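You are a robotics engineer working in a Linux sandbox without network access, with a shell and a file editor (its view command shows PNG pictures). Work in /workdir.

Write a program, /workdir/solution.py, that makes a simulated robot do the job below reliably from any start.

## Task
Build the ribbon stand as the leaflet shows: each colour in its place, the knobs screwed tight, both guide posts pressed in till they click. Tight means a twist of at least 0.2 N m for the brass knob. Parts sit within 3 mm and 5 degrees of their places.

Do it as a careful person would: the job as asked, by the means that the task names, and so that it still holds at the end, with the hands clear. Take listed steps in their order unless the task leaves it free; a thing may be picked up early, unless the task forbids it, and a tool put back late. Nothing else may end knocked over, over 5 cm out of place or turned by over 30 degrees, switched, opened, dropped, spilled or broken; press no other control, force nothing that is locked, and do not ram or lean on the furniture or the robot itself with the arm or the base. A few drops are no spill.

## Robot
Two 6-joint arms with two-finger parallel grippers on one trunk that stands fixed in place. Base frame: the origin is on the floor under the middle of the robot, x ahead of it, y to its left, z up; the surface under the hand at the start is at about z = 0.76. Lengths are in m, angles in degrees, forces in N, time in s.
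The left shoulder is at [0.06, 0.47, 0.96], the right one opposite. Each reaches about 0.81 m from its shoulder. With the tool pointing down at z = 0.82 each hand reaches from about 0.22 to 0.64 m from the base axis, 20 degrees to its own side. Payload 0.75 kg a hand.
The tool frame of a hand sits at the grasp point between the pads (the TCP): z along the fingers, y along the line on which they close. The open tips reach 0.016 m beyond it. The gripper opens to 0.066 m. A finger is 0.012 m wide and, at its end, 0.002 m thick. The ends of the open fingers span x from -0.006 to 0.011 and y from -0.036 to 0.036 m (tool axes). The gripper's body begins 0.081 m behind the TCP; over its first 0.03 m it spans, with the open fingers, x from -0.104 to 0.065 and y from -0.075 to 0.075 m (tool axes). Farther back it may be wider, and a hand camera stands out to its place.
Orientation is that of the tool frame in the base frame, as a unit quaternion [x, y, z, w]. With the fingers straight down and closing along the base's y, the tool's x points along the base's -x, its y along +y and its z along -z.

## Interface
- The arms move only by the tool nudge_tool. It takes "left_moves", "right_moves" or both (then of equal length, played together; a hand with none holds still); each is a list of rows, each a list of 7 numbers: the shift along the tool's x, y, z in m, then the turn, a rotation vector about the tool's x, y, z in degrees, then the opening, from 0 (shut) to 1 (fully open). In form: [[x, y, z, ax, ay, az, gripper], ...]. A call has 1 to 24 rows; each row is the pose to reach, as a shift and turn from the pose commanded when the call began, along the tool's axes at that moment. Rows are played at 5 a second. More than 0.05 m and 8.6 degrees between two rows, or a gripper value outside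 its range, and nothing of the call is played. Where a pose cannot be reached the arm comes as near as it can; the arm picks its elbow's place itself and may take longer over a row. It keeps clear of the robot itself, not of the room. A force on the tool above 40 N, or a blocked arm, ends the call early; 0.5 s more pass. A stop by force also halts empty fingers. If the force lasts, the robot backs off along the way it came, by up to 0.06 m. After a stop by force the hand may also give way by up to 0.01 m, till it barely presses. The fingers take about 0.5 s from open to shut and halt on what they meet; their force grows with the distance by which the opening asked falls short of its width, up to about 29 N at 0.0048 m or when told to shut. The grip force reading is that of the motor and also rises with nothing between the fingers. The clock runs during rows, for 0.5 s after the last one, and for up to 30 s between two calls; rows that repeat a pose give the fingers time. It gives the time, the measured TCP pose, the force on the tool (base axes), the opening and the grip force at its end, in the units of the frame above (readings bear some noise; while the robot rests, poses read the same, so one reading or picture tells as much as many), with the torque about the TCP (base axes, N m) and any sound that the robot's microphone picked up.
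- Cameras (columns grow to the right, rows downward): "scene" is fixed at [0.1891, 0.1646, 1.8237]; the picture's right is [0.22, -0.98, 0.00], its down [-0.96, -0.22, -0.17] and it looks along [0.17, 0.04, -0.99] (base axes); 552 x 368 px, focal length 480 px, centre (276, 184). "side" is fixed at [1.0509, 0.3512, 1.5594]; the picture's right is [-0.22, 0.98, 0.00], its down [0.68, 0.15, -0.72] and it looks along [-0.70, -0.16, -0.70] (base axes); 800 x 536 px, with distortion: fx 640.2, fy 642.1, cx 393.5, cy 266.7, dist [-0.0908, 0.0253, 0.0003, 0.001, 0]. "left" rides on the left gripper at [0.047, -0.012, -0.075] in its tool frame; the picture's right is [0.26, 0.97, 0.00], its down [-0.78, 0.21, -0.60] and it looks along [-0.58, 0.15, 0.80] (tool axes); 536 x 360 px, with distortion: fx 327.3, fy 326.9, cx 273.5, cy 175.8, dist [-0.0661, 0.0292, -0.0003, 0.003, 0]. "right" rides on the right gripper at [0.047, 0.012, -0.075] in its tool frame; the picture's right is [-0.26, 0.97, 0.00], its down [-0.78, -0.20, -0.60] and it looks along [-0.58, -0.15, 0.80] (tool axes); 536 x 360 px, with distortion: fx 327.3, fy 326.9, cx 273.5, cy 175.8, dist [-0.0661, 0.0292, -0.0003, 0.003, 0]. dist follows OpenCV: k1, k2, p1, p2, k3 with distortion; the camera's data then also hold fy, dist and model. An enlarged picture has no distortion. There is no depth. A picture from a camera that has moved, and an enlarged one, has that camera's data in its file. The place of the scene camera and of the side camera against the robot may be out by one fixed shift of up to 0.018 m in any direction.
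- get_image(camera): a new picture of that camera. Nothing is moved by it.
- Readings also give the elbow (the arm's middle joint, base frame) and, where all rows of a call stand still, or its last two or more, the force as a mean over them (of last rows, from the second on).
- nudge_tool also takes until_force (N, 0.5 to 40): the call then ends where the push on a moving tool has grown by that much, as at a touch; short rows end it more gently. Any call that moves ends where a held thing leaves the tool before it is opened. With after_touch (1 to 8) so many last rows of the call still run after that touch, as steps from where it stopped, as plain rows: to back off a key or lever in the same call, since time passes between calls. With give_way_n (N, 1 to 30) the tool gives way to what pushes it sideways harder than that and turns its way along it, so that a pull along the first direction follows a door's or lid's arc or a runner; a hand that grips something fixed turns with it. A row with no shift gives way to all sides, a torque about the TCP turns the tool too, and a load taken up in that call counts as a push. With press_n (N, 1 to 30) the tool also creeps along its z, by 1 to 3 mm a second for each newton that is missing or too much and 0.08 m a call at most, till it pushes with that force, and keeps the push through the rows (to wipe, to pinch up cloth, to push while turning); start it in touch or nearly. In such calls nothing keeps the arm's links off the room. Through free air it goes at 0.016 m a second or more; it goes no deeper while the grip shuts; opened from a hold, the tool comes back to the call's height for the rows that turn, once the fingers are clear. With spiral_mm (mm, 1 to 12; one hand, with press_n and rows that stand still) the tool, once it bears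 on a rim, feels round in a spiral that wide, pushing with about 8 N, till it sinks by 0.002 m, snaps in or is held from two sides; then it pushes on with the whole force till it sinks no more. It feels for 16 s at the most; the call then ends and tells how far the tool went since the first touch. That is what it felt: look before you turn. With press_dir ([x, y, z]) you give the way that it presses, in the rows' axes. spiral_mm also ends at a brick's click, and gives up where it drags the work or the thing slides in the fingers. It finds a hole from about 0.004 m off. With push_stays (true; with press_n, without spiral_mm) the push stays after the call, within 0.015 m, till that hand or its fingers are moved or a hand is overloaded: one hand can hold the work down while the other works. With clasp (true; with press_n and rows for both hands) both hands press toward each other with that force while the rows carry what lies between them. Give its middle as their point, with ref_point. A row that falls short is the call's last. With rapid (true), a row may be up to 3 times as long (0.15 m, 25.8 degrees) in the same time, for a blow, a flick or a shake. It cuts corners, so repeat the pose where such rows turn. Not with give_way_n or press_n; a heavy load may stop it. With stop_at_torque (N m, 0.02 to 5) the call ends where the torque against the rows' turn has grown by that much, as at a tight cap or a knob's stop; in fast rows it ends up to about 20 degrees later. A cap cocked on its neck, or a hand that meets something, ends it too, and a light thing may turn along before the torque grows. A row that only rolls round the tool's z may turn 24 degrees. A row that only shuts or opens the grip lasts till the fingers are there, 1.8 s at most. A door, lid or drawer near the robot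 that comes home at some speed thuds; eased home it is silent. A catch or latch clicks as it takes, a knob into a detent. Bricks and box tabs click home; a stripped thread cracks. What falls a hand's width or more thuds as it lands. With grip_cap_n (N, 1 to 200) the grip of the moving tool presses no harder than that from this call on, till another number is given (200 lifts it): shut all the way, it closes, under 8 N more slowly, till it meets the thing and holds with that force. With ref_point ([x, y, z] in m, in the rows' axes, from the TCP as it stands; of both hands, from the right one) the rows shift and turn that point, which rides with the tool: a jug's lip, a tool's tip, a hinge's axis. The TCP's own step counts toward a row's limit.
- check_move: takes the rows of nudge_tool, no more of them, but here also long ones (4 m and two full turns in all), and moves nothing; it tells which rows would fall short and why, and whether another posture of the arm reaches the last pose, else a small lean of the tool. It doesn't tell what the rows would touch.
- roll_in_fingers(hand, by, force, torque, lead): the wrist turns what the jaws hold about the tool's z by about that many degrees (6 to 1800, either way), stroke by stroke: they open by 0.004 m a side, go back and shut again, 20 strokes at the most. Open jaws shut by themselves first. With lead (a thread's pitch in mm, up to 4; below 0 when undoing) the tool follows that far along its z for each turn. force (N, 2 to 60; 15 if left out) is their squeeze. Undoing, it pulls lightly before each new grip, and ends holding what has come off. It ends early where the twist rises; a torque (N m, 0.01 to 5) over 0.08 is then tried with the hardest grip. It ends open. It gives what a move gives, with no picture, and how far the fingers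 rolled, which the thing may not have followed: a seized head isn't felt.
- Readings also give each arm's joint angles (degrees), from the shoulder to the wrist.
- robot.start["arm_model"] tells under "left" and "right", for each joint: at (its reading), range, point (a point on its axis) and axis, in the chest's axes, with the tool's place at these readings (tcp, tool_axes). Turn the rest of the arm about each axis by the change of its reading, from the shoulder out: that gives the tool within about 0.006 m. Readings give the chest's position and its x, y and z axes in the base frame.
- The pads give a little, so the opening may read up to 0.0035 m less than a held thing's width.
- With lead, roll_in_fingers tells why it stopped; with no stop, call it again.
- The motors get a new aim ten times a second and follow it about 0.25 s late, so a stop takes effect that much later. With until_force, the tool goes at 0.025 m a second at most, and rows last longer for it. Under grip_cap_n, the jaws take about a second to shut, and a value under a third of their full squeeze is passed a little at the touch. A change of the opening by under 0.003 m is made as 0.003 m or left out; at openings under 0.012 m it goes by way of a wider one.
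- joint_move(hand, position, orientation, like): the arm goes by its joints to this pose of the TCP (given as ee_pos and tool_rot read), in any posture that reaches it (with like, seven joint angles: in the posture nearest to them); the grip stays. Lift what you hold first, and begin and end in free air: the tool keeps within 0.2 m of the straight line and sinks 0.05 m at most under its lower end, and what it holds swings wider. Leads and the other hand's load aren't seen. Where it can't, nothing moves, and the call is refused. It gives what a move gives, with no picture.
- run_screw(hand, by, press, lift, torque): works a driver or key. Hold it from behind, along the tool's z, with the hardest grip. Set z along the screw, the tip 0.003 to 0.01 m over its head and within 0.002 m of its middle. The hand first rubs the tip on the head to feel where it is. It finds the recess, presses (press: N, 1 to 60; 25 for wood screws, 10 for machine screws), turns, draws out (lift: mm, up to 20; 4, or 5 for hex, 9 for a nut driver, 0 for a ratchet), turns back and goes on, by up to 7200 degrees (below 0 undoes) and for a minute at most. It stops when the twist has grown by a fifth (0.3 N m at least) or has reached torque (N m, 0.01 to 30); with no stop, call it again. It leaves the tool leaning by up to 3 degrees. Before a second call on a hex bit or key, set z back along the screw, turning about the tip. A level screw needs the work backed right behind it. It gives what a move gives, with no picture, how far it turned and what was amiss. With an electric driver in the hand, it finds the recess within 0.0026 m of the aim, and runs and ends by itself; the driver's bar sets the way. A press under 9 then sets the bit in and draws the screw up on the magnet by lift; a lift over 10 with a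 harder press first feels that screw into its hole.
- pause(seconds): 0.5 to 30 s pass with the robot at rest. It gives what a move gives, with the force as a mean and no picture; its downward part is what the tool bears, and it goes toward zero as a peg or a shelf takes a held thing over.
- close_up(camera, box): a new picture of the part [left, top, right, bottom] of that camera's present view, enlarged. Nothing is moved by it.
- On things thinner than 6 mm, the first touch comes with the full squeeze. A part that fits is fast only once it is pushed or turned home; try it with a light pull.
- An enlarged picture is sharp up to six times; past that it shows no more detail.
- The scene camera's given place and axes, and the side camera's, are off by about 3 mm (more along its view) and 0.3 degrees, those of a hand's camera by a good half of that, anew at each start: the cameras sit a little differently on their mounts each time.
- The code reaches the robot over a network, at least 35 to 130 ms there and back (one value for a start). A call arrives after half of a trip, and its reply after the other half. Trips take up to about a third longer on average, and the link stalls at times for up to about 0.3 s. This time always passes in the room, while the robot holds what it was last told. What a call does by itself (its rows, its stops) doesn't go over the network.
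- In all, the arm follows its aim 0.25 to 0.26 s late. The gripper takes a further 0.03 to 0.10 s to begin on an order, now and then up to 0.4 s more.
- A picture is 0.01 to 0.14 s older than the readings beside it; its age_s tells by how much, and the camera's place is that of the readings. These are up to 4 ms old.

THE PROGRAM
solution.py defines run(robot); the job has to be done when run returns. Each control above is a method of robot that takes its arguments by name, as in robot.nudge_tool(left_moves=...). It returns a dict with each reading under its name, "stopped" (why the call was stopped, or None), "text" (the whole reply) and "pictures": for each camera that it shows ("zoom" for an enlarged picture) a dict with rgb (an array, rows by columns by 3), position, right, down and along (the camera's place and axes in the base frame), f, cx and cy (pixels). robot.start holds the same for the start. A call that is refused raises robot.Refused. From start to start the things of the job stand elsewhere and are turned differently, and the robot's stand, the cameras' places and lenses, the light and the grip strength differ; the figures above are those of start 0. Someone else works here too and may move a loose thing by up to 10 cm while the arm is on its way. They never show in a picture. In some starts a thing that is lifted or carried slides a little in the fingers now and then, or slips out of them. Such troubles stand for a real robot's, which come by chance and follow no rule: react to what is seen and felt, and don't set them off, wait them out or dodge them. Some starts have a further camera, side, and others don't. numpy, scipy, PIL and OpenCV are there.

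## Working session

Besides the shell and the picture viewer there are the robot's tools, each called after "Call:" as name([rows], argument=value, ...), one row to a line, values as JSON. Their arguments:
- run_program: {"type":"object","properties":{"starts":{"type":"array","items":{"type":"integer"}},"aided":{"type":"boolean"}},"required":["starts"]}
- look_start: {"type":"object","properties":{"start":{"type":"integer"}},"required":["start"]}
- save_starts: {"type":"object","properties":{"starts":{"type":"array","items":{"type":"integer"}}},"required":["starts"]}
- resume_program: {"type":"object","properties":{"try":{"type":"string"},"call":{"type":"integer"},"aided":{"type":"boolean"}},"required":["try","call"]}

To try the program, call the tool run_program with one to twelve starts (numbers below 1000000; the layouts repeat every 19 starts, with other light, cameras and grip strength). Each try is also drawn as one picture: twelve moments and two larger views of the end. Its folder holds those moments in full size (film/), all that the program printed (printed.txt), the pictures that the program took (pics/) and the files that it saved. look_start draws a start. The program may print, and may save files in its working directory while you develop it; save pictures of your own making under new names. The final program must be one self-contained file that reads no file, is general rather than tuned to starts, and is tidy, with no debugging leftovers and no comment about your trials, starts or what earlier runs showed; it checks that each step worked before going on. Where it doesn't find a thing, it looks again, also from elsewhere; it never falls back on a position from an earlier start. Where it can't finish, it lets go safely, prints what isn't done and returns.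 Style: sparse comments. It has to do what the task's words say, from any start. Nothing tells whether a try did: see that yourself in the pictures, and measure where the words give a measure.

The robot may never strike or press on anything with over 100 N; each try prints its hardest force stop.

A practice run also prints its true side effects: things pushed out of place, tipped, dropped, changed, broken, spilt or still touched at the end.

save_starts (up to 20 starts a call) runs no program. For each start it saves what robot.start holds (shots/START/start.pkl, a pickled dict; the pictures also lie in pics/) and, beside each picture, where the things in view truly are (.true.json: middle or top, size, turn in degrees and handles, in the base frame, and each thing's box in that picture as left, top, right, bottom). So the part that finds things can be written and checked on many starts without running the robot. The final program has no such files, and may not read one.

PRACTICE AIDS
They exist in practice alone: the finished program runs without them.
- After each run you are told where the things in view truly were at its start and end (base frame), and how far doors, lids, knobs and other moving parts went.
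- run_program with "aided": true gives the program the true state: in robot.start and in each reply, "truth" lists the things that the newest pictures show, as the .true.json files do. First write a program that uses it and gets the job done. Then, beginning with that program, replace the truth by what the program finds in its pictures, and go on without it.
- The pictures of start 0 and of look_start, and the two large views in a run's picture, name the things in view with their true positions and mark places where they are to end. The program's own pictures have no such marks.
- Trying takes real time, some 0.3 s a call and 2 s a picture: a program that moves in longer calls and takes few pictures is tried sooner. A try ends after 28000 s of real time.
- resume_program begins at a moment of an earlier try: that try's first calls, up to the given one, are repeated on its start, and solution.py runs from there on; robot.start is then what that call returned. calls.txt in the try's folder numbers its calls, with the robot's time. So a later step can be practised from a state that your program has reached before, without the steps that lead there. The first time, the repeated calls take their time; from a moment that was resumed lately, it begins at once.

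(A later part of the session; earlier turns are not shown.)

View /workdir/runs/025_start1903/film.png

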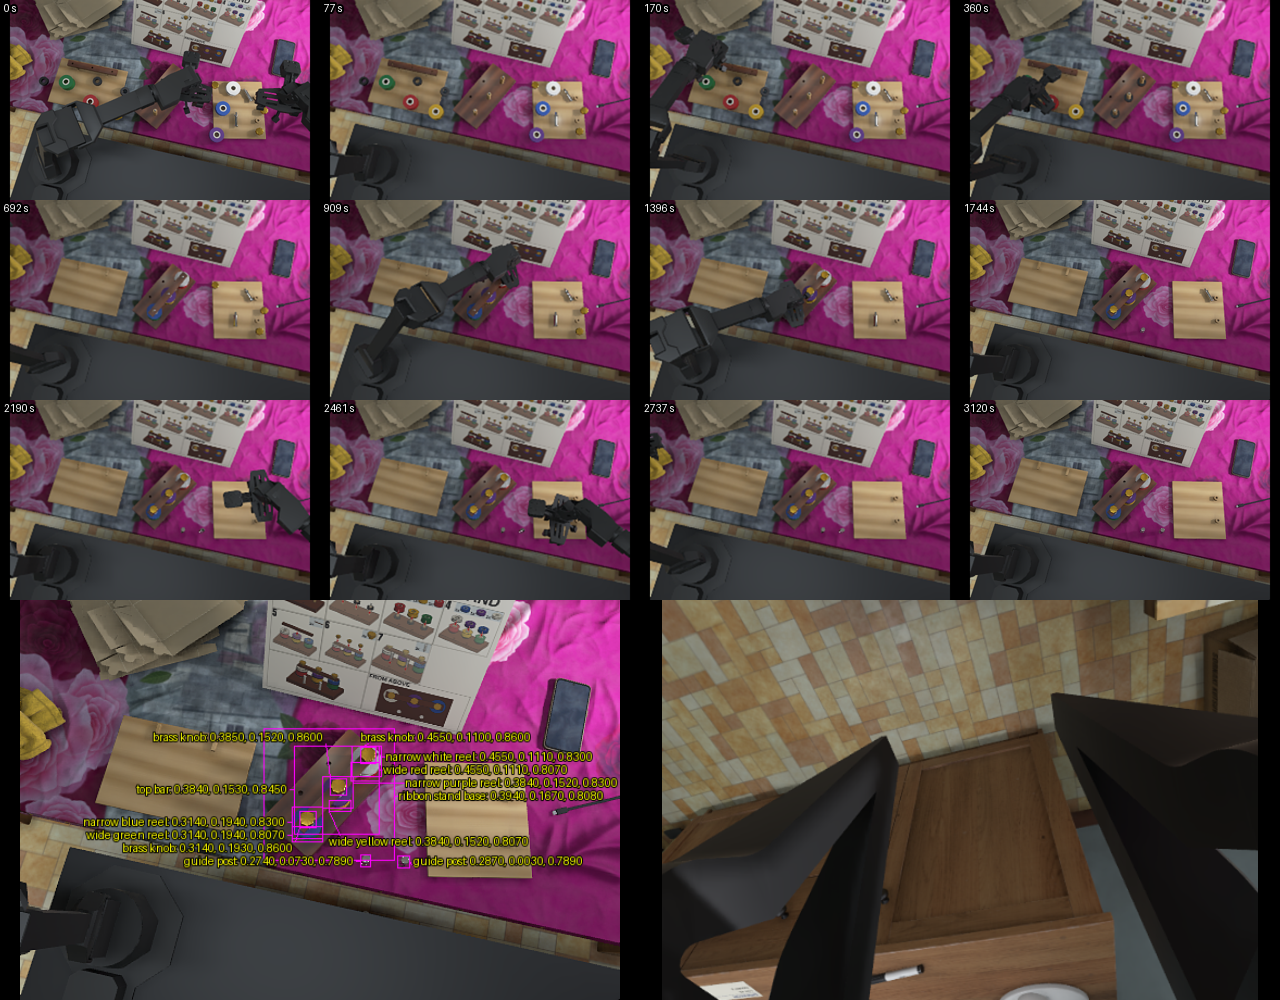

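```bash
cd /workdir && ls -l --time-style=full-iso runs/025*/log.txt runs/025*/ref.pkl | cut -c30-; cd runs/025_start1903; sed -n 1,40p log.txt | cut -c1-200; echo ...; sed -n 160,198p log.txt | cut -c1-200; sed -n 267,345p log.txt | cut -c1-200
```

```text
912 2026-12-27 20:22:47.583065918 +0000 runs/025_start1903/log.txt
155 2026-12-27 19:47:41.153049072 +0000 runs/025_start1903/ref.pkl
311 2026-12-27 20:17:49.447055022 +0000 runs/025_start1905/log.txt
342 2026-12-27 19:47:18.508276542 +0000 runs/025_start1905/ref.pkl
596 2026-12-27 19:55:03.931005113 +0000 runs/025_start1907/log.txt
703 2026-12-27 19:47:38.495271931 +0000 runs/025_start1907/ref.pkl
960 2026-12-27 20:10:50.667039716 +0000 runs/025_start1910/log.txt
056 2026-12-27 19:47:32.289826460 +0000 runs/025_start1910/ref.pkl
calibration 6592 0.47 [-1.19 -0.09 -0.18  2.11  0.96  0.98 -1.99  0.35 -4.76 -0.18  0.06  0.06  0.03 -0.51  0.07  1.37 -0.25 -0.09 -2.65 -1.59 -0.52 -2.15  0.08  0.9   0.16  0.02  0.03 -0.03
  0.51 -0.07  3.29 -4.43 -9.17 -0.26 -0.04  0.25  0.3 ]
  #0 survey
  found base 0.75 [397.25 168.43 807.74]
  found spacer ring [('0.71', [380.0, 328.0, 765.0], '0.97'), ('0.69', [395.0, 445.0, 771.0], '1.00'), ('0.68', [349.0, 658.0, 764.0], '1.00')]
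  found red reel [('0.68', [303.0, 443.0, 781.0], '1.00')]
  found yellow reel [('0.71', [288.0, 337.0, 783.0], '1.00')]
  found green reel [('0.71', [360.0, 558.0, 780.0], '1.00')]
  found white reel [('0.61', [486.0, -89.0, 775.0], '1.00')]
  found purple reel [('0.70', [289.0, -57.0, 775.0], '1.00')]
  found blue reel [('0.75', [396.0, -63.0, 774.0], '1.00')]
  found top bar [('0.64', [442.0, 477.0, 781.0], '1.00')]
  found knob [('0.73', [338.0, -214.0, 776.0], '1.00'), ('0.63', [425.0, -223.0, 770.0], '1.00'), ('0.62', [482.0, -17.0, 777.0], '1.00')]
  found guide post [('0.37', [465.0, -158.0, 774.0], '0.04'), ('0.33', [366.0, -121.0, 774.0], '0.01')]
STEP spacer ring False
  SNAP 115 step 203.9
  plan 0 1.7
  #1 fit base 0.75 [-0.3 -0.2  2.2] [ 0.   0.2 -0.1] 
  #2 fit spacer ring 0.83 [ 0.1 -0.8  2.2] [ 0.  -0.3  0. ] 
  #3 fit red reel 0.77 [-0.5  0.2  0.1] [ 0.1 -0.  -0. ] 
  #4 fit top bar 0.70 [ 0.3 -0.4  1.4] [-0.3  0.2 -0.1] 
  #5 fit spacer ring 0.84 [-0.2 -0.2  0.5] [0.  0.2 0. ] 
    settled 0 [-0.85  0.58] above -0.0 askew -0.30
    settled 1 [0.11 0.7 ] above 4.4 askew 0.79
    sunk 1 above 0.5 beyond 0.07 [-2.6  0.2  3.2]
  gripped 0.0345 33.0 [-0.31 -1.48 -0.3 ]
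  #6 held spacer ring 0.83 [ 0.1 -0.  -0.5] [0.2 0.2 0. ] G [ 3.2 -0.  19.9] [ 0.01  0.   -1.  ] w 34.5
  SNAP 134 fetched 240.8
  #7 held spacer ring 0.89 [-0.  -0.   0.2] [0.  0.1 0. ] G [ 3.2 -0.1 20.1] [ 0.01  0.   -1.  ] w 33.3
  #8 fit base 0.85 [-0.1  0.3  0.2] [ 0. -0.  0.] 
    settled 2 [-0.46  0.07] above 3.7 askew 0.15
    sunk 2 above -0.8 beyond 0.25 [ 1.1 -1.   2.5]
  entered -6.8 [ 0.6  -0.45 51.78]
    lowered [-0.02 -0.15  0.89]
    lowered [-0.06 -0.25 -0.41]
    lowered [-0.42  0.03  0.97]
    sunk 2 above 0.1 beyond 0.34 [ 0.4 -1.   3.5]
  #9 fit base 0.80 [-0.   0.1 -0.2] [ 0.1  0.  -0. ] 
  #10 fit spacer ring 0.85 [ 0.6 -0.3 -0. ] [-0.1 -0.5 -0. ] 
  seat True [-0.67 -0.05 -0.04] 0.5
...
STEP white reel False
  SNAP 321 step 471.6
  plan None 6
  relay right 0 0.1 [290.   45.  760.3] [0. 0. 1.]
  #53 fit white reel 0.67 [-0.4  1.   3.8] [ 0.9  0.7 -0. ] 
  #54 fit blue reel 0.78 [-2.2  2.5  2.2] [ 1.1  0.6 -0. ] 
  #55 fit knob 0.64 [-1.5  3.   1.9] [1.2 0.5 0.9] 
  #56 fit guide post 0.67 [-0.6  0.2  0. ] [ 0.3 -0.5  1.1] 
  #57 fit white reel 0.71 [ 0.   0.1 -0.2] [ 0.1  0.1 -0. ] 
    settled 0 [ 0.95 -0.94] above -0.0 askew -0.01
    settled 1 [0.42 0.55] above 4.5 askew 0.16
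    sunk 1 above -1.3 beyond 0.09 [-0.2  0.7  5.6]
  gripped 0.0546 33.5 [-0.02  2.15  1.07]
  #58 held white reel 0.69 [-0.1 -0.5 -0.1] [-0.1  0.4  0. ] G [ 3.  -0.6 16.3] [-0.01  0.02 -1.  ] w 54.6
  #59 held white reel 0.73 [-0.  0.  0.] [-0.2  0.1  0. ] G [ 3.  -0.5 16.4] [-0.01  0.01 -1.  ] w 54.6
    settled 0 [0.53 0.48] above 5.6 askew -0.09
    sunk 4 above 2.8 beyond 1.04 [ -5.8 -12.4   9.4]
  #60 fit white reel 0.75 [-0.3 -0.4 -0.1] [ 0.2  0.1 -0. ] 
  plan 0 0.1
  #61 fit base 0.77 [0.5 0.1 0.7] [-0.  -0.  -0.1] 
  #62 fit white reel 0.77 [-0.4 -0.3  0.2] [-0.  -0.4 -0. ] 
  #63 fit purple reel 0.80 [ 0.  -2.2  0.7] [-0.2  0.1 -0. ] 
  #64 fit white reel 0.79 [ 0.2 -0.3 -0.1] [ 0.1  0.2 -0. ] 
    settled 0 [ 0.44 -0.87] above -0.0 askew 0.24
    settled 0 [-0.26  0.03] above 5.0 askew 0.07
    sunk 1 above 0.8 beyond 0.10 [-2.1  4.1  2.1]
  gripped 0.0537 32.9 [-1.21 -0.08 -0.76]
  #65 held white reel 0.77 [-0.1 -0.  -0.3] [-0.2 -0.1 -0. ] G [ 4.1 -0.1 18. ] [ 0.  0. -1.] w 53.7
  SNAP 372 fetched 553.9
  #66 held white reel 0.74 [ 0.1 -0.   0. ] [-0.1 -0.4 -0. ] G [ 4.1 -0.1 18. ] [ 0.01  0.   -1.  ] w 53.7
  #67 fit base nan [-0.  -0.1  0. ] [-0. -0. -0.] 
    settled 0 [-0.28 -0.08] above 5.7 askew -0.18
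    sunk 2 above -0.4 beyond 0.27 [ 0.3 -0.1  2.9]
  entered -6.4 [ 1.22 -0.44 12.16]
    lowered [-0.3   0.72 -0.12]
    sunk 1 above 0.8 beyond 0.05 [-11.   10.1   0.9]
  #68 fit base 0.78 [-0.2  0.3 -0. ] [0.1 0.  0.1] 
  #69 fit white reel 0.76 [-0.8  0.7  0.4] [-0.2 -0.1  0. ] 
  seat True [ 0.99 -0.27  0.41] 0.2
STEP knob False
  SNAP 487 step 685.4
  plan None 6
  relay right -15 1.3 [275.   -0.  760.3] [0. 0. 1.]
  #96 fit knob 0.76 [ 1.  -1.3  0.7] [0.3 0.7 1.5] 
  #97 fit knob 0.76 [ 0.1 -0.2  0.6] [-0.2  0.2  0. ] 
    settled 0 [0.38 0.08] above -0.0 askew 0.24
    settled 3 [-0.51 -0.99] above 5.1 askew -0.17
    sunk 1 above 0.3 beyond 0.01 [-2.9 -3.3  2.7]
  gripped 0.0261 33.1 [-1.63 -0.27 -0.08]
  #98 held knob 0.74 [-0.2 -0.6 -0.1] [ 0.  -0.  -0.6] G [ 7.6 -0.7 20.3] [-0.27  0.01 -0.96] w 26.1
  HEARD 508 720.5 ['stopped in row 4 (right hand): the held thing left the tool; the commanded pose is now the measured one'] {}
TROUBLE the right arm was stopped: stopped in row 4 (right hand): the held thing left the tool; the commanded pose is now the measured one
  #99 survey
  #100 fit base 0.80 [-0.2 -0.2 -0.7] [-0.1  0.  -0.1] 
  found guide post [('0.37', [467.0, -160.0, 774.0], '0.04'), ('0.32', [366.0, -119.0, 774.0], '-0.02')]
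  found knob [('0.73', [339.0, -214.0, 776.0], '1.00'), ('0.64', [480.0, -19.0, 776.0], '1.00'), ('0.63', [425.0, -223.0, 770.0], '1.00')]
STEP knob True
  SNAP 531 step 735.5
  #101 fit base 0.84 [0.1 0.1 0.3] [0.1 0.  0.2] 
  #102 fit base 0.90 [0.2 0.  0.2] [-0.   0.  -0.1] 
  #103 fit knob 0.29 [-0.4 -0.2 -2.1] [ 0.3 -0.2  5.7] 
  seat False [0. 0. 0.] 0.0
  plan None 6
  relay right -15 1.4 [275.   -0.  760.3] [0. 0. 1.]
  #104 fit knob 0.72 [0.4 1.5 1.9] [-1.4  1.  -5.1] 
  spotted knob [('0.42', [482.0, -15.0, 775.0], '0.99')]
  #105 spot knob
  #106 fit knob 0.71 [-0.3 -0.7  0.8] [-0.1  0.6 -0.3] 
    settled 1 [-0.82 -0.5 ] above 0.9 askew -0.84
    settled 0 [-0.74 -0.19] above 4.8 askew -0.40
    sunk 2 above -1.6 beyond -0.01 [-12.5 -13.    3.9]
  gripped 0.0261 32.1 [-0.82 -0.37  1.74]
  #107 held knob 0.79 [-0.1 -0.5 -0.9] [ 0.2  0.2 -2.4] G [ 6.6 -0.7 17.8] [-0.25  0.02 -0.97] w 26.1
  #108 held knob 0.79 [ 0.  -0.  -0.1] [ 0.1 -0.1  0.4] G [ 6.7 -0.7 17.7] [-0.25  0.02 -0.97] w 26.1
    settled 0 [0.58 0.35] above 6.7 askew 0.17
    sunk 3 above 2.0 beyond 0.52 [-1.9 -4.1  8.6]
  #109 fit knob 0.78 [-0.2 -0.5 -0.5] [ 0.3 -0.1 -0.7] 
  plan 0 0.0
  #110 fit knob 0.82 [-1.  -0.6  1.5] [ 0.9 -1.2  0. ] 
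  spotted knob [('0.63', [275.0, 0.0, 772.0], '1.00')]
  #111 spot knob
  #112 fit knob 0.79 [ 0.   0.8 -0.2] [-0.7  0.6  0.1] 
    settled 1 [-0.76 -0.51] above -4.3 askew 0.06
    settled 1 [-0.91  0.18] above 2.7 askew 0.39
    sunk 2 above -2.0 beyond 0.02 [-3.6  8.2  1.7]
  gripped 0.0261 33.4 [-1.6   2.17  2.05]
  #113 held knob 0.74 [-0.6  0.2  0.3] [ 0.   0.5 -2. ] G [ 1.   0.2 18.3] [-0.    0.01 -1.  ] w 26.1
  SNAP 589 fetched 837.0
  #114 held knob 0.74 [-0.   0.1 -0.1] [ 0.1  0.3 -0.3] G [ 1.   0.2 18.1] [-0.01  0.01 -1.  ] w 26.1
  #115 fit base 0.89 [-0.1  0.2  0.2] [ 0.1 -0.1 -0.1] 
    settled 2 [0.45 0.31] above 4.1 askew 0.24
    sunk 3 above 4.5 beyond 1.19 [-8.5  7.6 10.5]
  entered -0.5 [-0.35  0.58  6.18]
    stroke twist 0.08 w 26.1
    regrip [-0.16  0.94 -1.52]
    settled 0 [-0.16  0.94] above -0.0 askew 0.00
    stroke twist 0.03 w 26.1
    regrip [ 0.79  0.94 -0.93]
    settled 1 [-0.63 -0.34] above 0.2 askew 0.92
    stroke twist 0.04 w 26.1
    regrip [-0.36  0.08 -0.69]
    settled 0 [-0.36  0.08] above -0.0 askew 0.00
    stroke twist 0.07 w 26.1
    regrip [-1.04  0.57 -0.49]
    settled 1 [0.19 0.03] above 0.0 askew 0.51
    stroke twist 0.09 w 26.1
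    regrip [ 0.54 -0.02 -0.02]
    settled 0 [ 0.54 -0.02] above -0.0 askew 0.00
    stroke twist 0.05 w 26.4
    regrip [ 0.96 -0.11 -0.43]
    settled 0 [ 0.96 -0.11] above -0.0 askew 0.00
  HEARD 651 993.5 ['stopped in row 5 (left hand): the torque grew by the amount asked; the commanded pose is now the measured one'] {}
    tighten j6 135.4 lag 2.15 twist 0.18 idle 0.11 w 26.1
    tighten j6 136.5 lag 2.98 twist 0.34 idle 0.11 w 26.1
  #116 fit base 0.92 [-0.9  1.4  0.3] [ 0.1  0.  -0.1] 
  #117 fit knob 0.70 [ 0.  -0.  -0.6] [-0.1  0.1 14.8] 
  seat True [-0.02  0.02 -0.56] 0.2
STEP knob False
```

```bash
cd /workdir/runs/025_start1903; sed -n 455,600p log.txt | cut -c1-200
```

```text
    regrip [ 0.41  0.38 -0.66]
    settled 0 [0.41 0.38] above -0.0 askew 0.00
    stroke twist 0.09 w 26.1
    regrip [-0.31  0.85 -1.34]
    settled 0 [-0.31  0.85] above -0.0 askew 0.00
  HEARD 915 1553.3 ['stopped in row 5 (left hand): the torque grew by the amount asked; the commanded pose is now the measured one'] {}
    tighten j6 138.9 lag 2.05 twist 0.21 idle 0.23 w 26.1
    tighten j6 140.4 lag 2.56 twist 0.33 idle 0.23 w 26.1
    tighten j6 143.1 lag 1.86 twist 0.17 idle 0.23 w 26.1
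    tighten j6 144.9 lag 1.97 twist 0.23 idle 0.23 w 25.8
    tighten j6 147.0 lag 1.87 twist 0.23 idle 0.23 w 25.8
    tighten j6 148.9 lag 2.05 twist 0.24 idle 0.23 w 25.8
  #147 fit base 0.75 [-3.  -1.2  0.1] [-0.2  0.1 -2.3] 
  #148 fit knob 0.74 [-0.4 -0.2 -1.3] [-0.5 -0.3 -2.8] 
  seat True [ 0.28  0.37 -1.27] 0.6
STEP guide post False
  SNAP 929 step 1569.7
  plan None 6
  #149 fit base 0.89 [ 0.2 -0.2 -0. ] [ 0.2 -0.1  0. ] 
  handover 90 0.3
  #150 fit guide post 0.57 [ 1.  -0.2  0.2] [ 0.  -0.2 -0.3] 
  #151 fit guide post 0.58 [0.2 0.1 0.7] [-0.1  0.4 -0.6] 
    settled 1 [0.83 1.1 ] above -0.5 askew -0.15
    settled 1 [-0.59 -0.37] above 4.0 askew -0.28
    sunk 3 above 1.4 beyond 0.56 [ -8.1 -10.1   9. ]
  gripped 0.0135 33.4 [-1.18  1.58 -1.62]
    slid 0.5969489955696436 0.6687251487007128
  #152 held guide post 0.67 [-0.3 -1.2  0.6] [ 0.1 -5.6 -1.6] G [-20.   -0.3   8.9] [ 0.99 -0.03  0.1 ] w 13.5
    slid 0.6960747981108822 0.7630312975941592
  #153 held guide post 0.76 [ 0.2 -0.1  2.7] [ 0.   3.5 -0.3] G [-19.9  -0.3  13.3] [ 1.   -0.04  0.04] w 13.5
  #154 offered post 0.55 [2.6 0.3 2.3] [-0.9 -0.4 -0.1] 
  #155 offered post 0.70 [0.9 0.4 0.1] [-0.   0.7 -0.4] 
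    settled 1 [-0.03 -0.69] above 4.8 askew -0.02
    sunk 2 above -0.2 beyond 0.20 [ 0.2 -1.   5. ]
  gripped 0.0144 [0.32 1.55 0.72]
TROUBLE a pose is out of reach
    sunk 1 above 7.0 beyond 0.82 [-4.3  6.3 10.1]
  #156 survey
  #157 fit base 0.80 [-0.1  0.3 -0.6] [-0.   0.  -0.1] 
  found guide post [('0.37', [474.0, -153.0, 775.0], '0.07'), ('0.20', [442.0, 100.0, 845.0], '0.09')]
STEP guide post True
  SNAP 1001 step 1667.7
  #158 fit base 0.91 [ 0.5 -0.2  0.6] [ 0.1 -0.   0.1] 
  #159 fit base 0.87 [-0.5 -0.2 -0.2] [-0.   0.1 -0.1] 
  #160 fit guide post 0.13 [0.  0.3 0.1] [-1.2 -0.   0. ] 
  seat False [-0.  0. -0.] 0.0
  plan None 6
TROUBLE there is no way to take the guide post
  #161 survey
  #162 fit base 0.80 [ 0.1  0.4 -0.5] [-0.  0. -0.] 
  found guide post [('0.37', [474.0, -153.0, 775.0], '0.07'), ('0.18', [220.0, 553.0, 767.0], '-0.05')]
STEP guide post True
  SNAP 1031 step 1702.7
  #163 fit base 0.90 [ 0.1 -0.3  0.6] [-0.  -0.1  0. ] 
  #164 fit base 0.85 [0.1 0.2 0. ] [ 0. -0.  0.] 
  #165 fit guide post 0.14 [-0.1  0.5 -0. ] [-1.  -0.6  0. ] 
  seat False [ 0. -0. -0.] 0.0
  plan None 15
  relay left -90 4.4 [261.7  -0.  768.3] [1. 0. 0.]
  #166 fit guide post 0.29 [ 1.3  5.2 -0.2] [-3.8  0.1 -2.1] 
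  spotted guide post [('0.17', [233.0, 534.0, 768.0], '-0.06'), ('0.16', [233.0, 503.0, 768.0], '0.06')]
  #167 spot guide post
TROUBLE the guide post is not where it was seen
  #168 survey
  #169 fit base 0.79 [-0.2  0.1 -0.6] [-0.   0.  -0.1] 
  found guide post [('0.43', [475.0, -153.0, 775.0], '0.05'), ('0.17', [464.0, -291.0, 768.0], '0.08')]
STEP guide post True
  SNAP 1064 step 1744.0
  #170 fit base 0.91 [ 0.3 -0.2  0.6] [-0.  -0.1  0. ] 
  #171 fit base 0.85 [-0.   0.2 -0. ] [0. 0. 0.] 
  #172 fit guide post 0.14 [-0.1  0.7 -0.3] [-0.1  0.3  0. ] 
  seat False [-0. -0. -0.] 0.0
  spotted guide post []
  #173 spot guide post
  spotted guide post [('0.17', [464.0, -290.0, 768.0], '0.14')]
  #174 spot guide post
  spotted guide post []
  #175 spot guide post
  spotted guide post [('0.22', [474.0, -155.0, 774.0], '0.06'), ('0.19', [578.0, -28.0, 767.0], '0.02')]
  #176 spot guide post
  spotted guide post []
  #177 spot guide post
  spotted guide post [('0.20', [581.0, 5.0, 768.0], '0.05'), ('0.17', [578.0, -17.0, 767.0], '-0.10'), ('0.16', [584.0, 115.0, 768.0], '0.06')]
  #178 spot guide post
  spotted guide post [('0.27', [468.0, -160.0, 774.0], '0.01'), ('0.19', [576.0, -36.0, 767.0], '0.03'), ('0.18', [465.0, -291.0, 768.0], '-0.05'), ('0.16', [602.0, -59.0, 768.0], '0.12')]
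  #179 spot guide post
  spotted guide post []
  #180 spot guide post
  spotted guide post []
  #181 spot guide post
  spotted guide post []
  #182 spot guide post
  spotted guide post []
  #183 spot guide post
  spotted guide post [('0.15', [237.0, 436.0, 768.0], '0.16')]
  #184 spot guide post
  spotted guide post [('0.20', [415.0, 330.0, 769.0], '0.03')]
  #185 spot guide post
  spotted guide post [('0.23', [661.0, 236.0, 767.0], '-0.09'), ('0.21', [631.0, 204.0, 770.0], '-0.17'), ('0.20', [588.0, 257.0, 769.0], '0.07'), ('0.18', [586.0, 283.0, 768.0], '-0.07')]
  #186 spot guide post
  spotted guide post [('0.17', [331.0, 250.0, 791.0], '-0.05')]
  #187 spot guide post
  spotted guide post [('0.31', [709.0, 149.0, 770.0], '-0.25'), ('0.27', [589.0, 223.0, 768.0], '0.10'), ('0.25', [587.0, 199.0, 768.0], '0.04'), ('0.21', [653.0, 242.0, 768.0], '0.01'), ('0.20', [594
  #188 spot guide post
  spotted guide post [('0.18', [308.0, 303.0, 768.0], '0.08'), ('0.15', [586.0, 334.0, 768.0], '-0.02')]
  #189 spot guide post
  spotted guide post []
  #190 spot guide post
  spotted guide post []
  #191 spot guide post
  spotted guide post [('0.46', [476.0, -156.0, 773.0], '0.00'), ('0.27', [582.0, 63.0, 768.0], '-0.02'), ('0.25', [582.0, 119.0, 767.0], '-0.07'), ('0.25', [579.0, 39.0, 767.0], '-0.04'), ('0.25', [58
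  #192 spot guide post
  plan None 6
  handover 90 0.7
  #193 fit guide post 0.63 [-0.9  3.5  2.5] [ 0.5 -0.6  0.8] 
  spotted guide post [('0.29', [467.0, -159.0, 776.0], '0.01'), ('0.19', [483.0, -146.0, 775.0], '-0.01')]
  #194 spot guide post
  #195 fit guide post 0.64 [ 0.5 -0.2  0. ] [ 0.5 -0.6  0.5] 
    settled 1 [0.76 0.23] above -3.0 askew -0.16
    settled 3 [0.27 0.12] above 5.3 askew 0.15
    sunk 2 above 1.8 beyond 0.50 [6.5 5.3 8.8]
  gripped 0.0135 33.0 [-1.05 -0.1  -1.85]
  #196 held guide post 0.74 [ 0.5 -0.2 -0.6] [0.  0.  1.2] G [-19.4  -0.9  10.8] [ 1.    0.02 -0.  ] w 13.5
  #197 held guide post 0.69 [-0.4  0.1 -0.7] [ 0.  -0.8  0.6] G [-19.8  -1.1   9.7] [1.   0.03 0.01] w 13.5
  #198 offered post 0.74 [ 0.7  1.8 -0.4] [-0.2  0.4 -0.4] 
  #199 offered post 0.71 [ 0.5  0.  -0.3] [ 0.2 -0.2  0.2] 
    settled 2 [0.24 0.59] above 5.2 askew 0.48
    sunk 1 above -0.8 beyond -0.02 [-2.   2.9  2.2]
  gripped 0.0144 [0.9  1.01 0.8 ]
TROUBLE a pose is out of reach
    sunk 2 above 3.8 beyond 0.78 [-1.2  0.  11.7]
  #200 survey
  #201 fit base 0.80 [-0.2  0.1 -0.6] [-0.   0.  -0.1] 
  found guide post [('0.17', [464.0, -289.0, 767.0], '0.20'), ('0.17', [227.0, 454.0, 768.0], '0.07')]
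STEP guide post True
  SNAP 1220 step 2073.7
  #202 fit base 0.90 [ 0.3 -0.5  0.6] [ 0.1 -0.   0.1] 
  #203 fit base 0.82 [-0.1  0.1 -0. ] [0. 0. 0.] 
  #204 fit guide post 0.12 [-0.   0.1  0.6] [-0.3  0.2  0. ] 
  seat False [ 0. -0. -0.] 0.0
  spotted guide post []
  #205 spot guide post
  spotted guide post [('0.17', [464.0, -290.0, 768.0], '0.14')]
  #206 spot guide post
  spotted guide post []
  #207 spot guide post
```

```bash
cd /workdir/runs/025_start1907; sed -n 1,16p log.txt | cut -c1-200;  sed -n 62,175p log.txt | cut -c1-200
```

```text
calibration 5913 0.49 [ -1.56   0.05  -0.05   2.11   2.56   2.55   0.51   1.1   -3.16  -0.04  -0.07  -0.07   0.08   0.54  -0.02  -0.61  -0.2    0.14   4.12  -1.22   1.2    0.73  -0.27  -3.59
   0.15  -0.18  -0.14  -0.07  -0.55   0.03 -10.3    2.14  -0.95   0.25   0.18   1.15  -0.62]
  #0 survey
  found base 0.62 [376.77  78.53 807.33]
  found spacer ring [('0.69', [466.0, 331.0, 764.0], '0.96'), ('0.66', [279.0, 672.0, 764.0], '1.00'), ('0.62', [380.0, 480.0, 770.0], '1.00')]
  found red reel [('0.67', [306.0, 478.0, 781.0], '1.00')]
  found yellow reel [('0.63', [303.0, 329.0, 775.0], '0.98')]
  found green reel [('0.64', [426.0, 680.0, 772.0], '1.00')]
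  found white reel [('0.50', [495.0, -58.0, 775.0], '1.00')]
  found purple reel [('0.64', [310.0, -59.0, 774.0], '1.00')]
  found blue reel [('0.62', [390.0, -57.0, 773.0], '1.00')]
  found top bar [('0.60', [436.0, 480.0, 780.0], '1.00')]
  found knob [('0.59', [300.0, -223.0, 768.0], '1.00'), ('0.57', [313.0, -138.0, 776.0], '0.99'), ('0.51', [396.0, -207.0, 775.0], '0.99')]
  found guide post [('0.25', [387.0, -142.0, 774.0], '0.04'), ('0.22', [429.0, -135.0, 773.0], '-0.01')]
STEP spacer ring False
  SNAP 111 step 203.1
  #17 fit spacer ring 0.78 [ 0.1  0.5 -0.7] [ 0.1 -0.6 -0. ] 
  seat True [-0.14 -0.5  -0.74] 0.6
STEP spacer ring False
  SNAP 186 step 317.9
  plan None 15
TROUBLE there is no way to take the spacer ring
  #18 survey
  #19 fit base 0.67 [ 0.3 -0.1 -1.5] [-0.1 -0.  -0.1] 
  found red reel [('0.67', [306.0, 478.0, 781.0], '1.00')]
  found yellow reel [('0.63', [303.0, 329.0, 775.0], '0.98')]
  found green reel [('0.64', [426.0, 680.0, 772.0], '1.00')]
  found white reel [('0.50', [495.0, -58.0, 775.0], '1.00')]
  found purple reel [('0.65', [310.0, -59.0, 774.0], '1.00')]
  found blue reel [('0.61', [390.0, -57.0, 773.0], '1.00')]
  found top bar [('0.60', [436.0, 480.0, 780.0], '1.00')]
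  found knob [('0.59', [300.0, -223.0, 768.0], '1.00'), ('0.58', [313.0, -138.0, 776.0], '0.99'), ('0.51', [396.0, -207.0, 775.0], '0.99')]
  found guide post [('0.25', [387.0, -142.0, 774.0], '0.03'), ('0.22', [429.0, -135.0, 773.0], '-0.01')]
  found spacer ring [('0.69', [466.0, 331.0, 764.0], '0.96'), ('0.62', [380.0, 480.0, 770.0], '1.00')]
STEP spacer ring True
  SNAP 207 step 333.2
  #20 fit base 0.67 [-0.7 -0.2  1.1] [0.1 0.2 0.1] 
  #21 fit base 0.70 [-0.2  0.2 -0.1] [-0.  -0.  -0.1] 
  #22 fit spacer ring 0.21 [-0.1 -0.2 -0.1] [ 0.2 -0.2 -0. ] 
  seat False [ 0. -0.  0.] 0.0
  plan 0 1.8
  #23 fit spacer ring 0.78 [-0.2  0.5  1.5] [-0.5  1.1  0. ] 
  spotted spacer ring [('0.66', [380.0, 480.0, 772.0], '1.00'), ('0.33', [365.0, 475.0, 785.0], '-0.21'), ('0.17', [388.0, 464.0, 785.0], '0.22')]
  #24 spot spacer ring
  #25 fit red reel 0.83 [-0.4  0.3  1.8] [0.5 0.5 0. ] 
  #26 fit top bar 0.62 [ 0.5 -0.6  0.5] [ 0.3 -0.2  0.2] 
  #27 fit spacer ring 0.81 [-0.5 -0.2  0.4] [0.  0.3 0. ] 
    settled 1 [0.31 0.37] above 0.3 askew 0.36
    settled 2 [ 0.83 -0.21] above 6.4 askew -0.12
    sunk 1 above 0.5 beyond -0.02 [-8.8 -0.1  3.3]
  gripped 0.0349 33.3 [-0.36 -0.65 -0.97]
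  #28 held spacer ring 0.85 [-0.5  0.4 -0.7] [0.3 0.1 0. ] G [ 2.5  0.4 20.3] [ 0.02  0.01 -1.  ] w 34.9
  SNAP 231 fetched 380.6
  #29 held spacer ring 0.83 [-0.   0.1 -0. ] [ 0.  -0.5 -0. ] G [ 2.4  0.4 20.3] [ 0.03  0.01 -1.  ] w 34.9
  #30 fit base 0.72 [ 0.3 -0.2 -0. ] [-0.1 -0.  -0.1] 
    settled 1 [-0.44  0.07] above -1.8 askew 0.25
    sunk 2 above -0.4 beyond 0.41 [-4.   6.4  1.8]
  entered -6.4 [-0.09 -1.26 52.23]
    lowered [-0.03  0.59  0.05]
    lowered [0.25 0.27 1.44]
    lowered [ 0.15 -0.04  0.94]
    sunk 1 above 0.5 beyond 0.08 [-5.3  6.9  3.9]
  #31 fit base 0.75 [-0.2  0.4  0.1] [ 0.1 -0.1  0.1] 
  #32 fit spacer ring 0.74 [ 0.6  0.9 -0.3] [ 0.6 -0.5 -0. ] 
  seat True [-0.68 -0.88 -0.34] 0.8
STEP spacer ring False
  SNAP 247 step 401.9
  plan 0 2.0
  #33 fit spacer ring 0.49 [-1.4 -0.2  1.2] [-1.3 -0.1  0. ] 
  spotted spacer ring [('0.62', [463.0, 368.0, 778.0], '-0.08'), ('0.36', [464.0, 330.0, 766.0], '0.97'), ('0.18', [442.0, 323.0, 777.0], '-0.03'), ('0.16', [475.0, 366.0, 765.0], '1.00')]
  #34 spot spacer ring
  #35 fit top bar nan [-0.3  1.   0.1] [ 0.  -0.  -0.3] 
  plan None 15
TROUBLE there is no way to take the spacer ring
  #36 survey
  #37 fit base 0.69 [ 0.5 -0.1 -1.1] [-0.  -0.1 -0. ] 
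  found red reel [('0.67', [306.0, 478.0, 781.0], '1.00')]
  found yellow reel [('0.63', [303.0, 329.0, 775.0], '0.98')]
  found green reel [('0.64', [426.0, 680.0, 772.0], '1.00')]
  found white reel [('0.50', [495.0, -58.0, 775.0], '1.00')]
  found purple reel [('0.65', [310.0, -59.0, 774.0], '1.00')]
  found blue reel [('0.61', [390.0, -57.0, 773.0], '1.00')]
  found top bar [('0.60', [436.0, 480.0, 780.0], '1.00')]
  found knob [('0.59', [300.0, -223.0, 768.0], '1.00'), ('0.58', [313.0, -138.0, 776.0], '1.00'), ('0.51', [396.0, -207.0, 775.0], '0.99')]
  found guide post [('0.25', [387.0, -142.0, 774.0], '0.04'), ('0.22', [429.0, -135.0, 773.0], '-0.01')]
  found spacer ring [('0.69', [466.0, 331.0, 764.0], '0.96')]
STEP spacer ring True
  SNAP 271 step 424.0
  #38 fit base 0.56 [ 0.3 -0.   0.3] [0.3 0.  0.1] 
  #39 fit base 0.62 [-1.  -0.3  0.3] [-0.2  0.   0. ] 
  #40 fit spacer ring 0.12 [-0.2 -0.1 -1.1] [ 0.1 -0.2 -0. ] 
  seat False [ 0. -0. -0.] 0.0
  plan 0 2.0
  #41 fit spacer ring 0.51 [-1.2 -0.5  1.8] [-1.7  0.2  0.1] 
  spotted spacer ring [('0.62', [463.0, 368.0, 778.0], '-0.08'), ('0.38', [465.0, 330.0, 766.0], '0.97'), ('0.18', [443.0, 324.0, 777.0], '-0.02'), ('0.16', [475.0, 365.0, 765.0], '1.00')]
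  #42 spot spacer ring
  #43 fit top bar nan [-0.   0.1  0. ] [ 0.2 -0.   0.2] 
  plan None 15
TROUBLE there is no way to take the spacer ring
  #44 survey
  #45 fit base 0.69 [ 0.7  0.3 -0.8] [-0.1 -0.  -0.1] 
  found red reel [('0.67', [306.0, 478.0, 781.0], '1.00')]
  found yellow reel [('0.63', [303.0, 329.0, 775.0], '0.98')]
  found green reel [('0.64', [426.0, 680.0, 772.0], '1.00')]
  found white reel [('0.50', [495.0, -58.0, 775.0], '1.00')]
  found purple reel [('0.65', [310.0, -59.0, 774.0], '1.00')]
  found blue reel [('0.61', [390.0, -57.0, 773.0], '1.00')]
  found top bar [('0.60', [436.0, 480.0, 780.0], '1.00')]
  found knob [('0.59', [300.0, -223.0, 768.0], '1.00'), ('0.57', [313.0, -138.0, 776.0], '0.99'), ('0.52', [396.0, -207.0, 775.0], '0.99')]
  found guide post [('0.25', [387.0, -142.0, 774.0], '0.04'), ('0.23', [429.0, -135.0, 773.0], '0.06')]
  found spacer ring [('0.69', [466.0, 331.0, 764.0], '0.96')]
STEP spacer ring True
  SNAP 302 step 472.4
  #46 fit base 0.57 [ 0.2 -0.3  0.6] [ 0.2 -0.  -0. ] 
  #47 fit base 0.62 [-0.8  0.2  0.4] [-0.1  0.1 -0. ] 
  #48 fit spacer ring 0.13 [-0.2 -0.1 -0.7] [ 0.1 -0.2 -0. ] 
  seat False [ 0. -0. -0.] 0.0
  spotted spacer ring [('0.49', [215.0, -220.0, 777.0], '0.01'), ('0.26', [225.0, -245.0, 777.0], '-0.15'), ('0.22', [203.0, -227.0, 763.0], '1.00')]
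  #49 spot spacer ring
  plan None 6
TROUBLE there is no way to take the spacer ring
  #50 survey
  #51 fit base 0.69 [ 0.6  0.1 -0.8] [-0.1 -0.   0. ] 
  found red reel [('0.67', [306.0, 478.0, 781.0], '1.00')]
  found yellow reel [('0.63', [303.0, 329.0, 775.0], '0.98')]
  found green reel [('0.64', [426.0, 680.0, 772.0], '1.00')]
  found white reel [('0.50', [495.0, -58.0, 775.0], '1.00')]
  found purple reel [('0.65', [310.0, -59.0, 774.0], '1.00')]
  found blue reel [('0.61', [390.0, -57.0, 773.0], '1.00')]
  found top bar [('0.60', [436.0, 480.0, 780.0], '1.00')]
```

```bash
cd /workdir/runs/025_start1905; grep -n -E "STEP|TROUBLE|HEARD|tighten" log.txt | cut -c1-150; cd ../025_start1910;  grep -n -E "TROUBLE|HEARD|tighten" log.txt | cut -c1-150
```

```text
15:STEP spacer ring False
41:STEP spacer ring False
65:STEP spacer ring False
88:STEP red reel False
113:STEP yellow reel False
136:STEP green reel False
158:STEP white reel False
166:TROUBLE a pose is out of reach
175:STEP white reel True
181:TROUBLE the white reel is not in its place
190:STEP white reel True
196:TROUBLE the white reel is not in its place
205:STEP white reel True
211:TROUBLE the white reel is not in its place
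220:STEP white reel True
226:TROUBLE the white reel is not in its place
235:STEP white reel True
241:TROUBLE the white reel is not in its place
250:STEP white reel True
256:TROUBLE the white reel is not in its place
265:STEP white reel True
295:STEP purple reel False
319:STEP blue reel False
341:STEP top bar False
362:STEP knob False
420:  HEARD 824 1275.5 ['stopped in row 21 (left hand): the torque grew by the amount asked; the commanded pose is now the measured one'] {}
421:    tighten j6 -45.5 lag 1.33 twist 0.19 idle -0.03 w 25.2
422:    tighten j6 -44.2 lag 2.01 twist 0.21 idle -0.03 w 25.2
423:    tighten j6 -42.4 lag 2.14 twist 0.25 idle -0.03 w 25.2
424:    tighten j6 -40.2 lag 1.95 twist 0.24 idle -0.03 w 25.2
425:    tighten j6 -38.1 lag 1.93 twist 0.21 idle -0.03 w 25.0
426:    tighten j6 -36.1 lag 1.93 twist 0.36 idle -0.03 w 24.8
428:TROUBLE the base is not where it was
434:STEP knob True
444:  HEARD 872 1335.4 ['stopped in row 2 (left hand): the torque grew by the amount asked; the commanded pose is now the measured one'] {}
445:    tighten j6 0.8 lag 1.66 twist 0.16 idle -0.01 w 26.0
446:    tighten j6 2.7 lag 1.83 twist 0.25 idle -0.01 w 26.0
447:    tighten j6 4.1 lag 2.42 twist 0.25 idle -0.01 w 26.0
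448:    tighten j6 6.0 lag 2.54 twist 0.31 idle -0.01 w 26.0
449:    tighten j6 8.2 lag 2.33 twist 0.32 idle -0.01 w 26.0
450:    tighten j6 10.0 lag 2.53 twist 0.32 idle -0.01 w 26.0
454:STEP knob False
466:TROUBLE the knob is not where it was seen
471:STEP knob True
530:  HEARD 1037 1671.7 ['stopped in row 24 (left hand): the torque grew by the amount asked; the commanded pose is now the measured one'] {}
531:    tighten j6 110.4 lag 1.96 twist 0.21 idle 0.13 w 26.9
532:    tighten j6 112.1 lag 2.30 twist 0.35 idle 0.13 w 26.7
536:STEP knob False
589:  HEARD 1167 1955.0 ['stopped in row 23 (left hand): the torque grew by the amount asked; the commanded pose is now the measured one'] {}
590:    tighten j6 104.7 lag 1.90 twist 0.14 idle 0.08 w 26.7
591:    tighten j6 106.0 lag 2.55 twist 0.35 idle 0.08 w 26.7
595:STEP guide post False
627:  HEARD 1247 2079.0 ['heard: snap'] {'heard': 'snap'}
632:STEP guide post False
667:  HEARD 1336 2214.4 ['heard: snap'] {'heard': 'snap'}
299:  HEARD 549 897.0 ['stopped in row 21 (left hand): the torque grew by the amount asked; the commanded pose is now the measured one'] {}
300:    tighten j6 90.9 lag 1.94 twist 0.25 idle 0.05 w 26.4
301:    tighten j6 92.3 lag 2.59 twist 0.41 idle 0.05 w 26.4
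353:  HEARD 679 1170.6 ['stopped in row 21 (left hand): the torque grew by the amount asked; the commanded pose is now the measured one'] {}
354:    tighten j6 92.4 lag 2.24 twist 0.21 idle 0.10 w 26.3
355:    tighten j6 93.7 lag 2.96 twist 0.35 idle 0.10 w 26.4
409:  HEARD 799 1427.0 ['stopped in row 21 (left hand): the torque grew by the amount asked; the commanded pose is now the measured one'] {}
410:    tighten j6 92.6 lag 1.83 twist 0.25 idle 0.02 w 26.3
411:    tighten j6 94.7 lag 1.71 twist 0.23 idle 0.02 w 26.3
412:    tighten j6 96.6 lag 1.88 twist 0.33 idle 0.02 w 26.3
413:    tighten j6 98.6 lag 1.90 twist 0.30 idle 0.02 w 26.3
414:    tighten j6 100.5 lag 1.92 twist 0.30 idle 0.02 w 26.3
415:    tighten j6 102.2 lag 2.27 twist 0.38 idle 0.02 w 26.3
450:  HEARD 887 1559.5 ['heard: snap'] {'heard': 'snap'}
473:TROUBLE a pose is out of reach
514:  HEARD 1034 1789.0 ['heard: snap'] {'heard': 'snap'}
```

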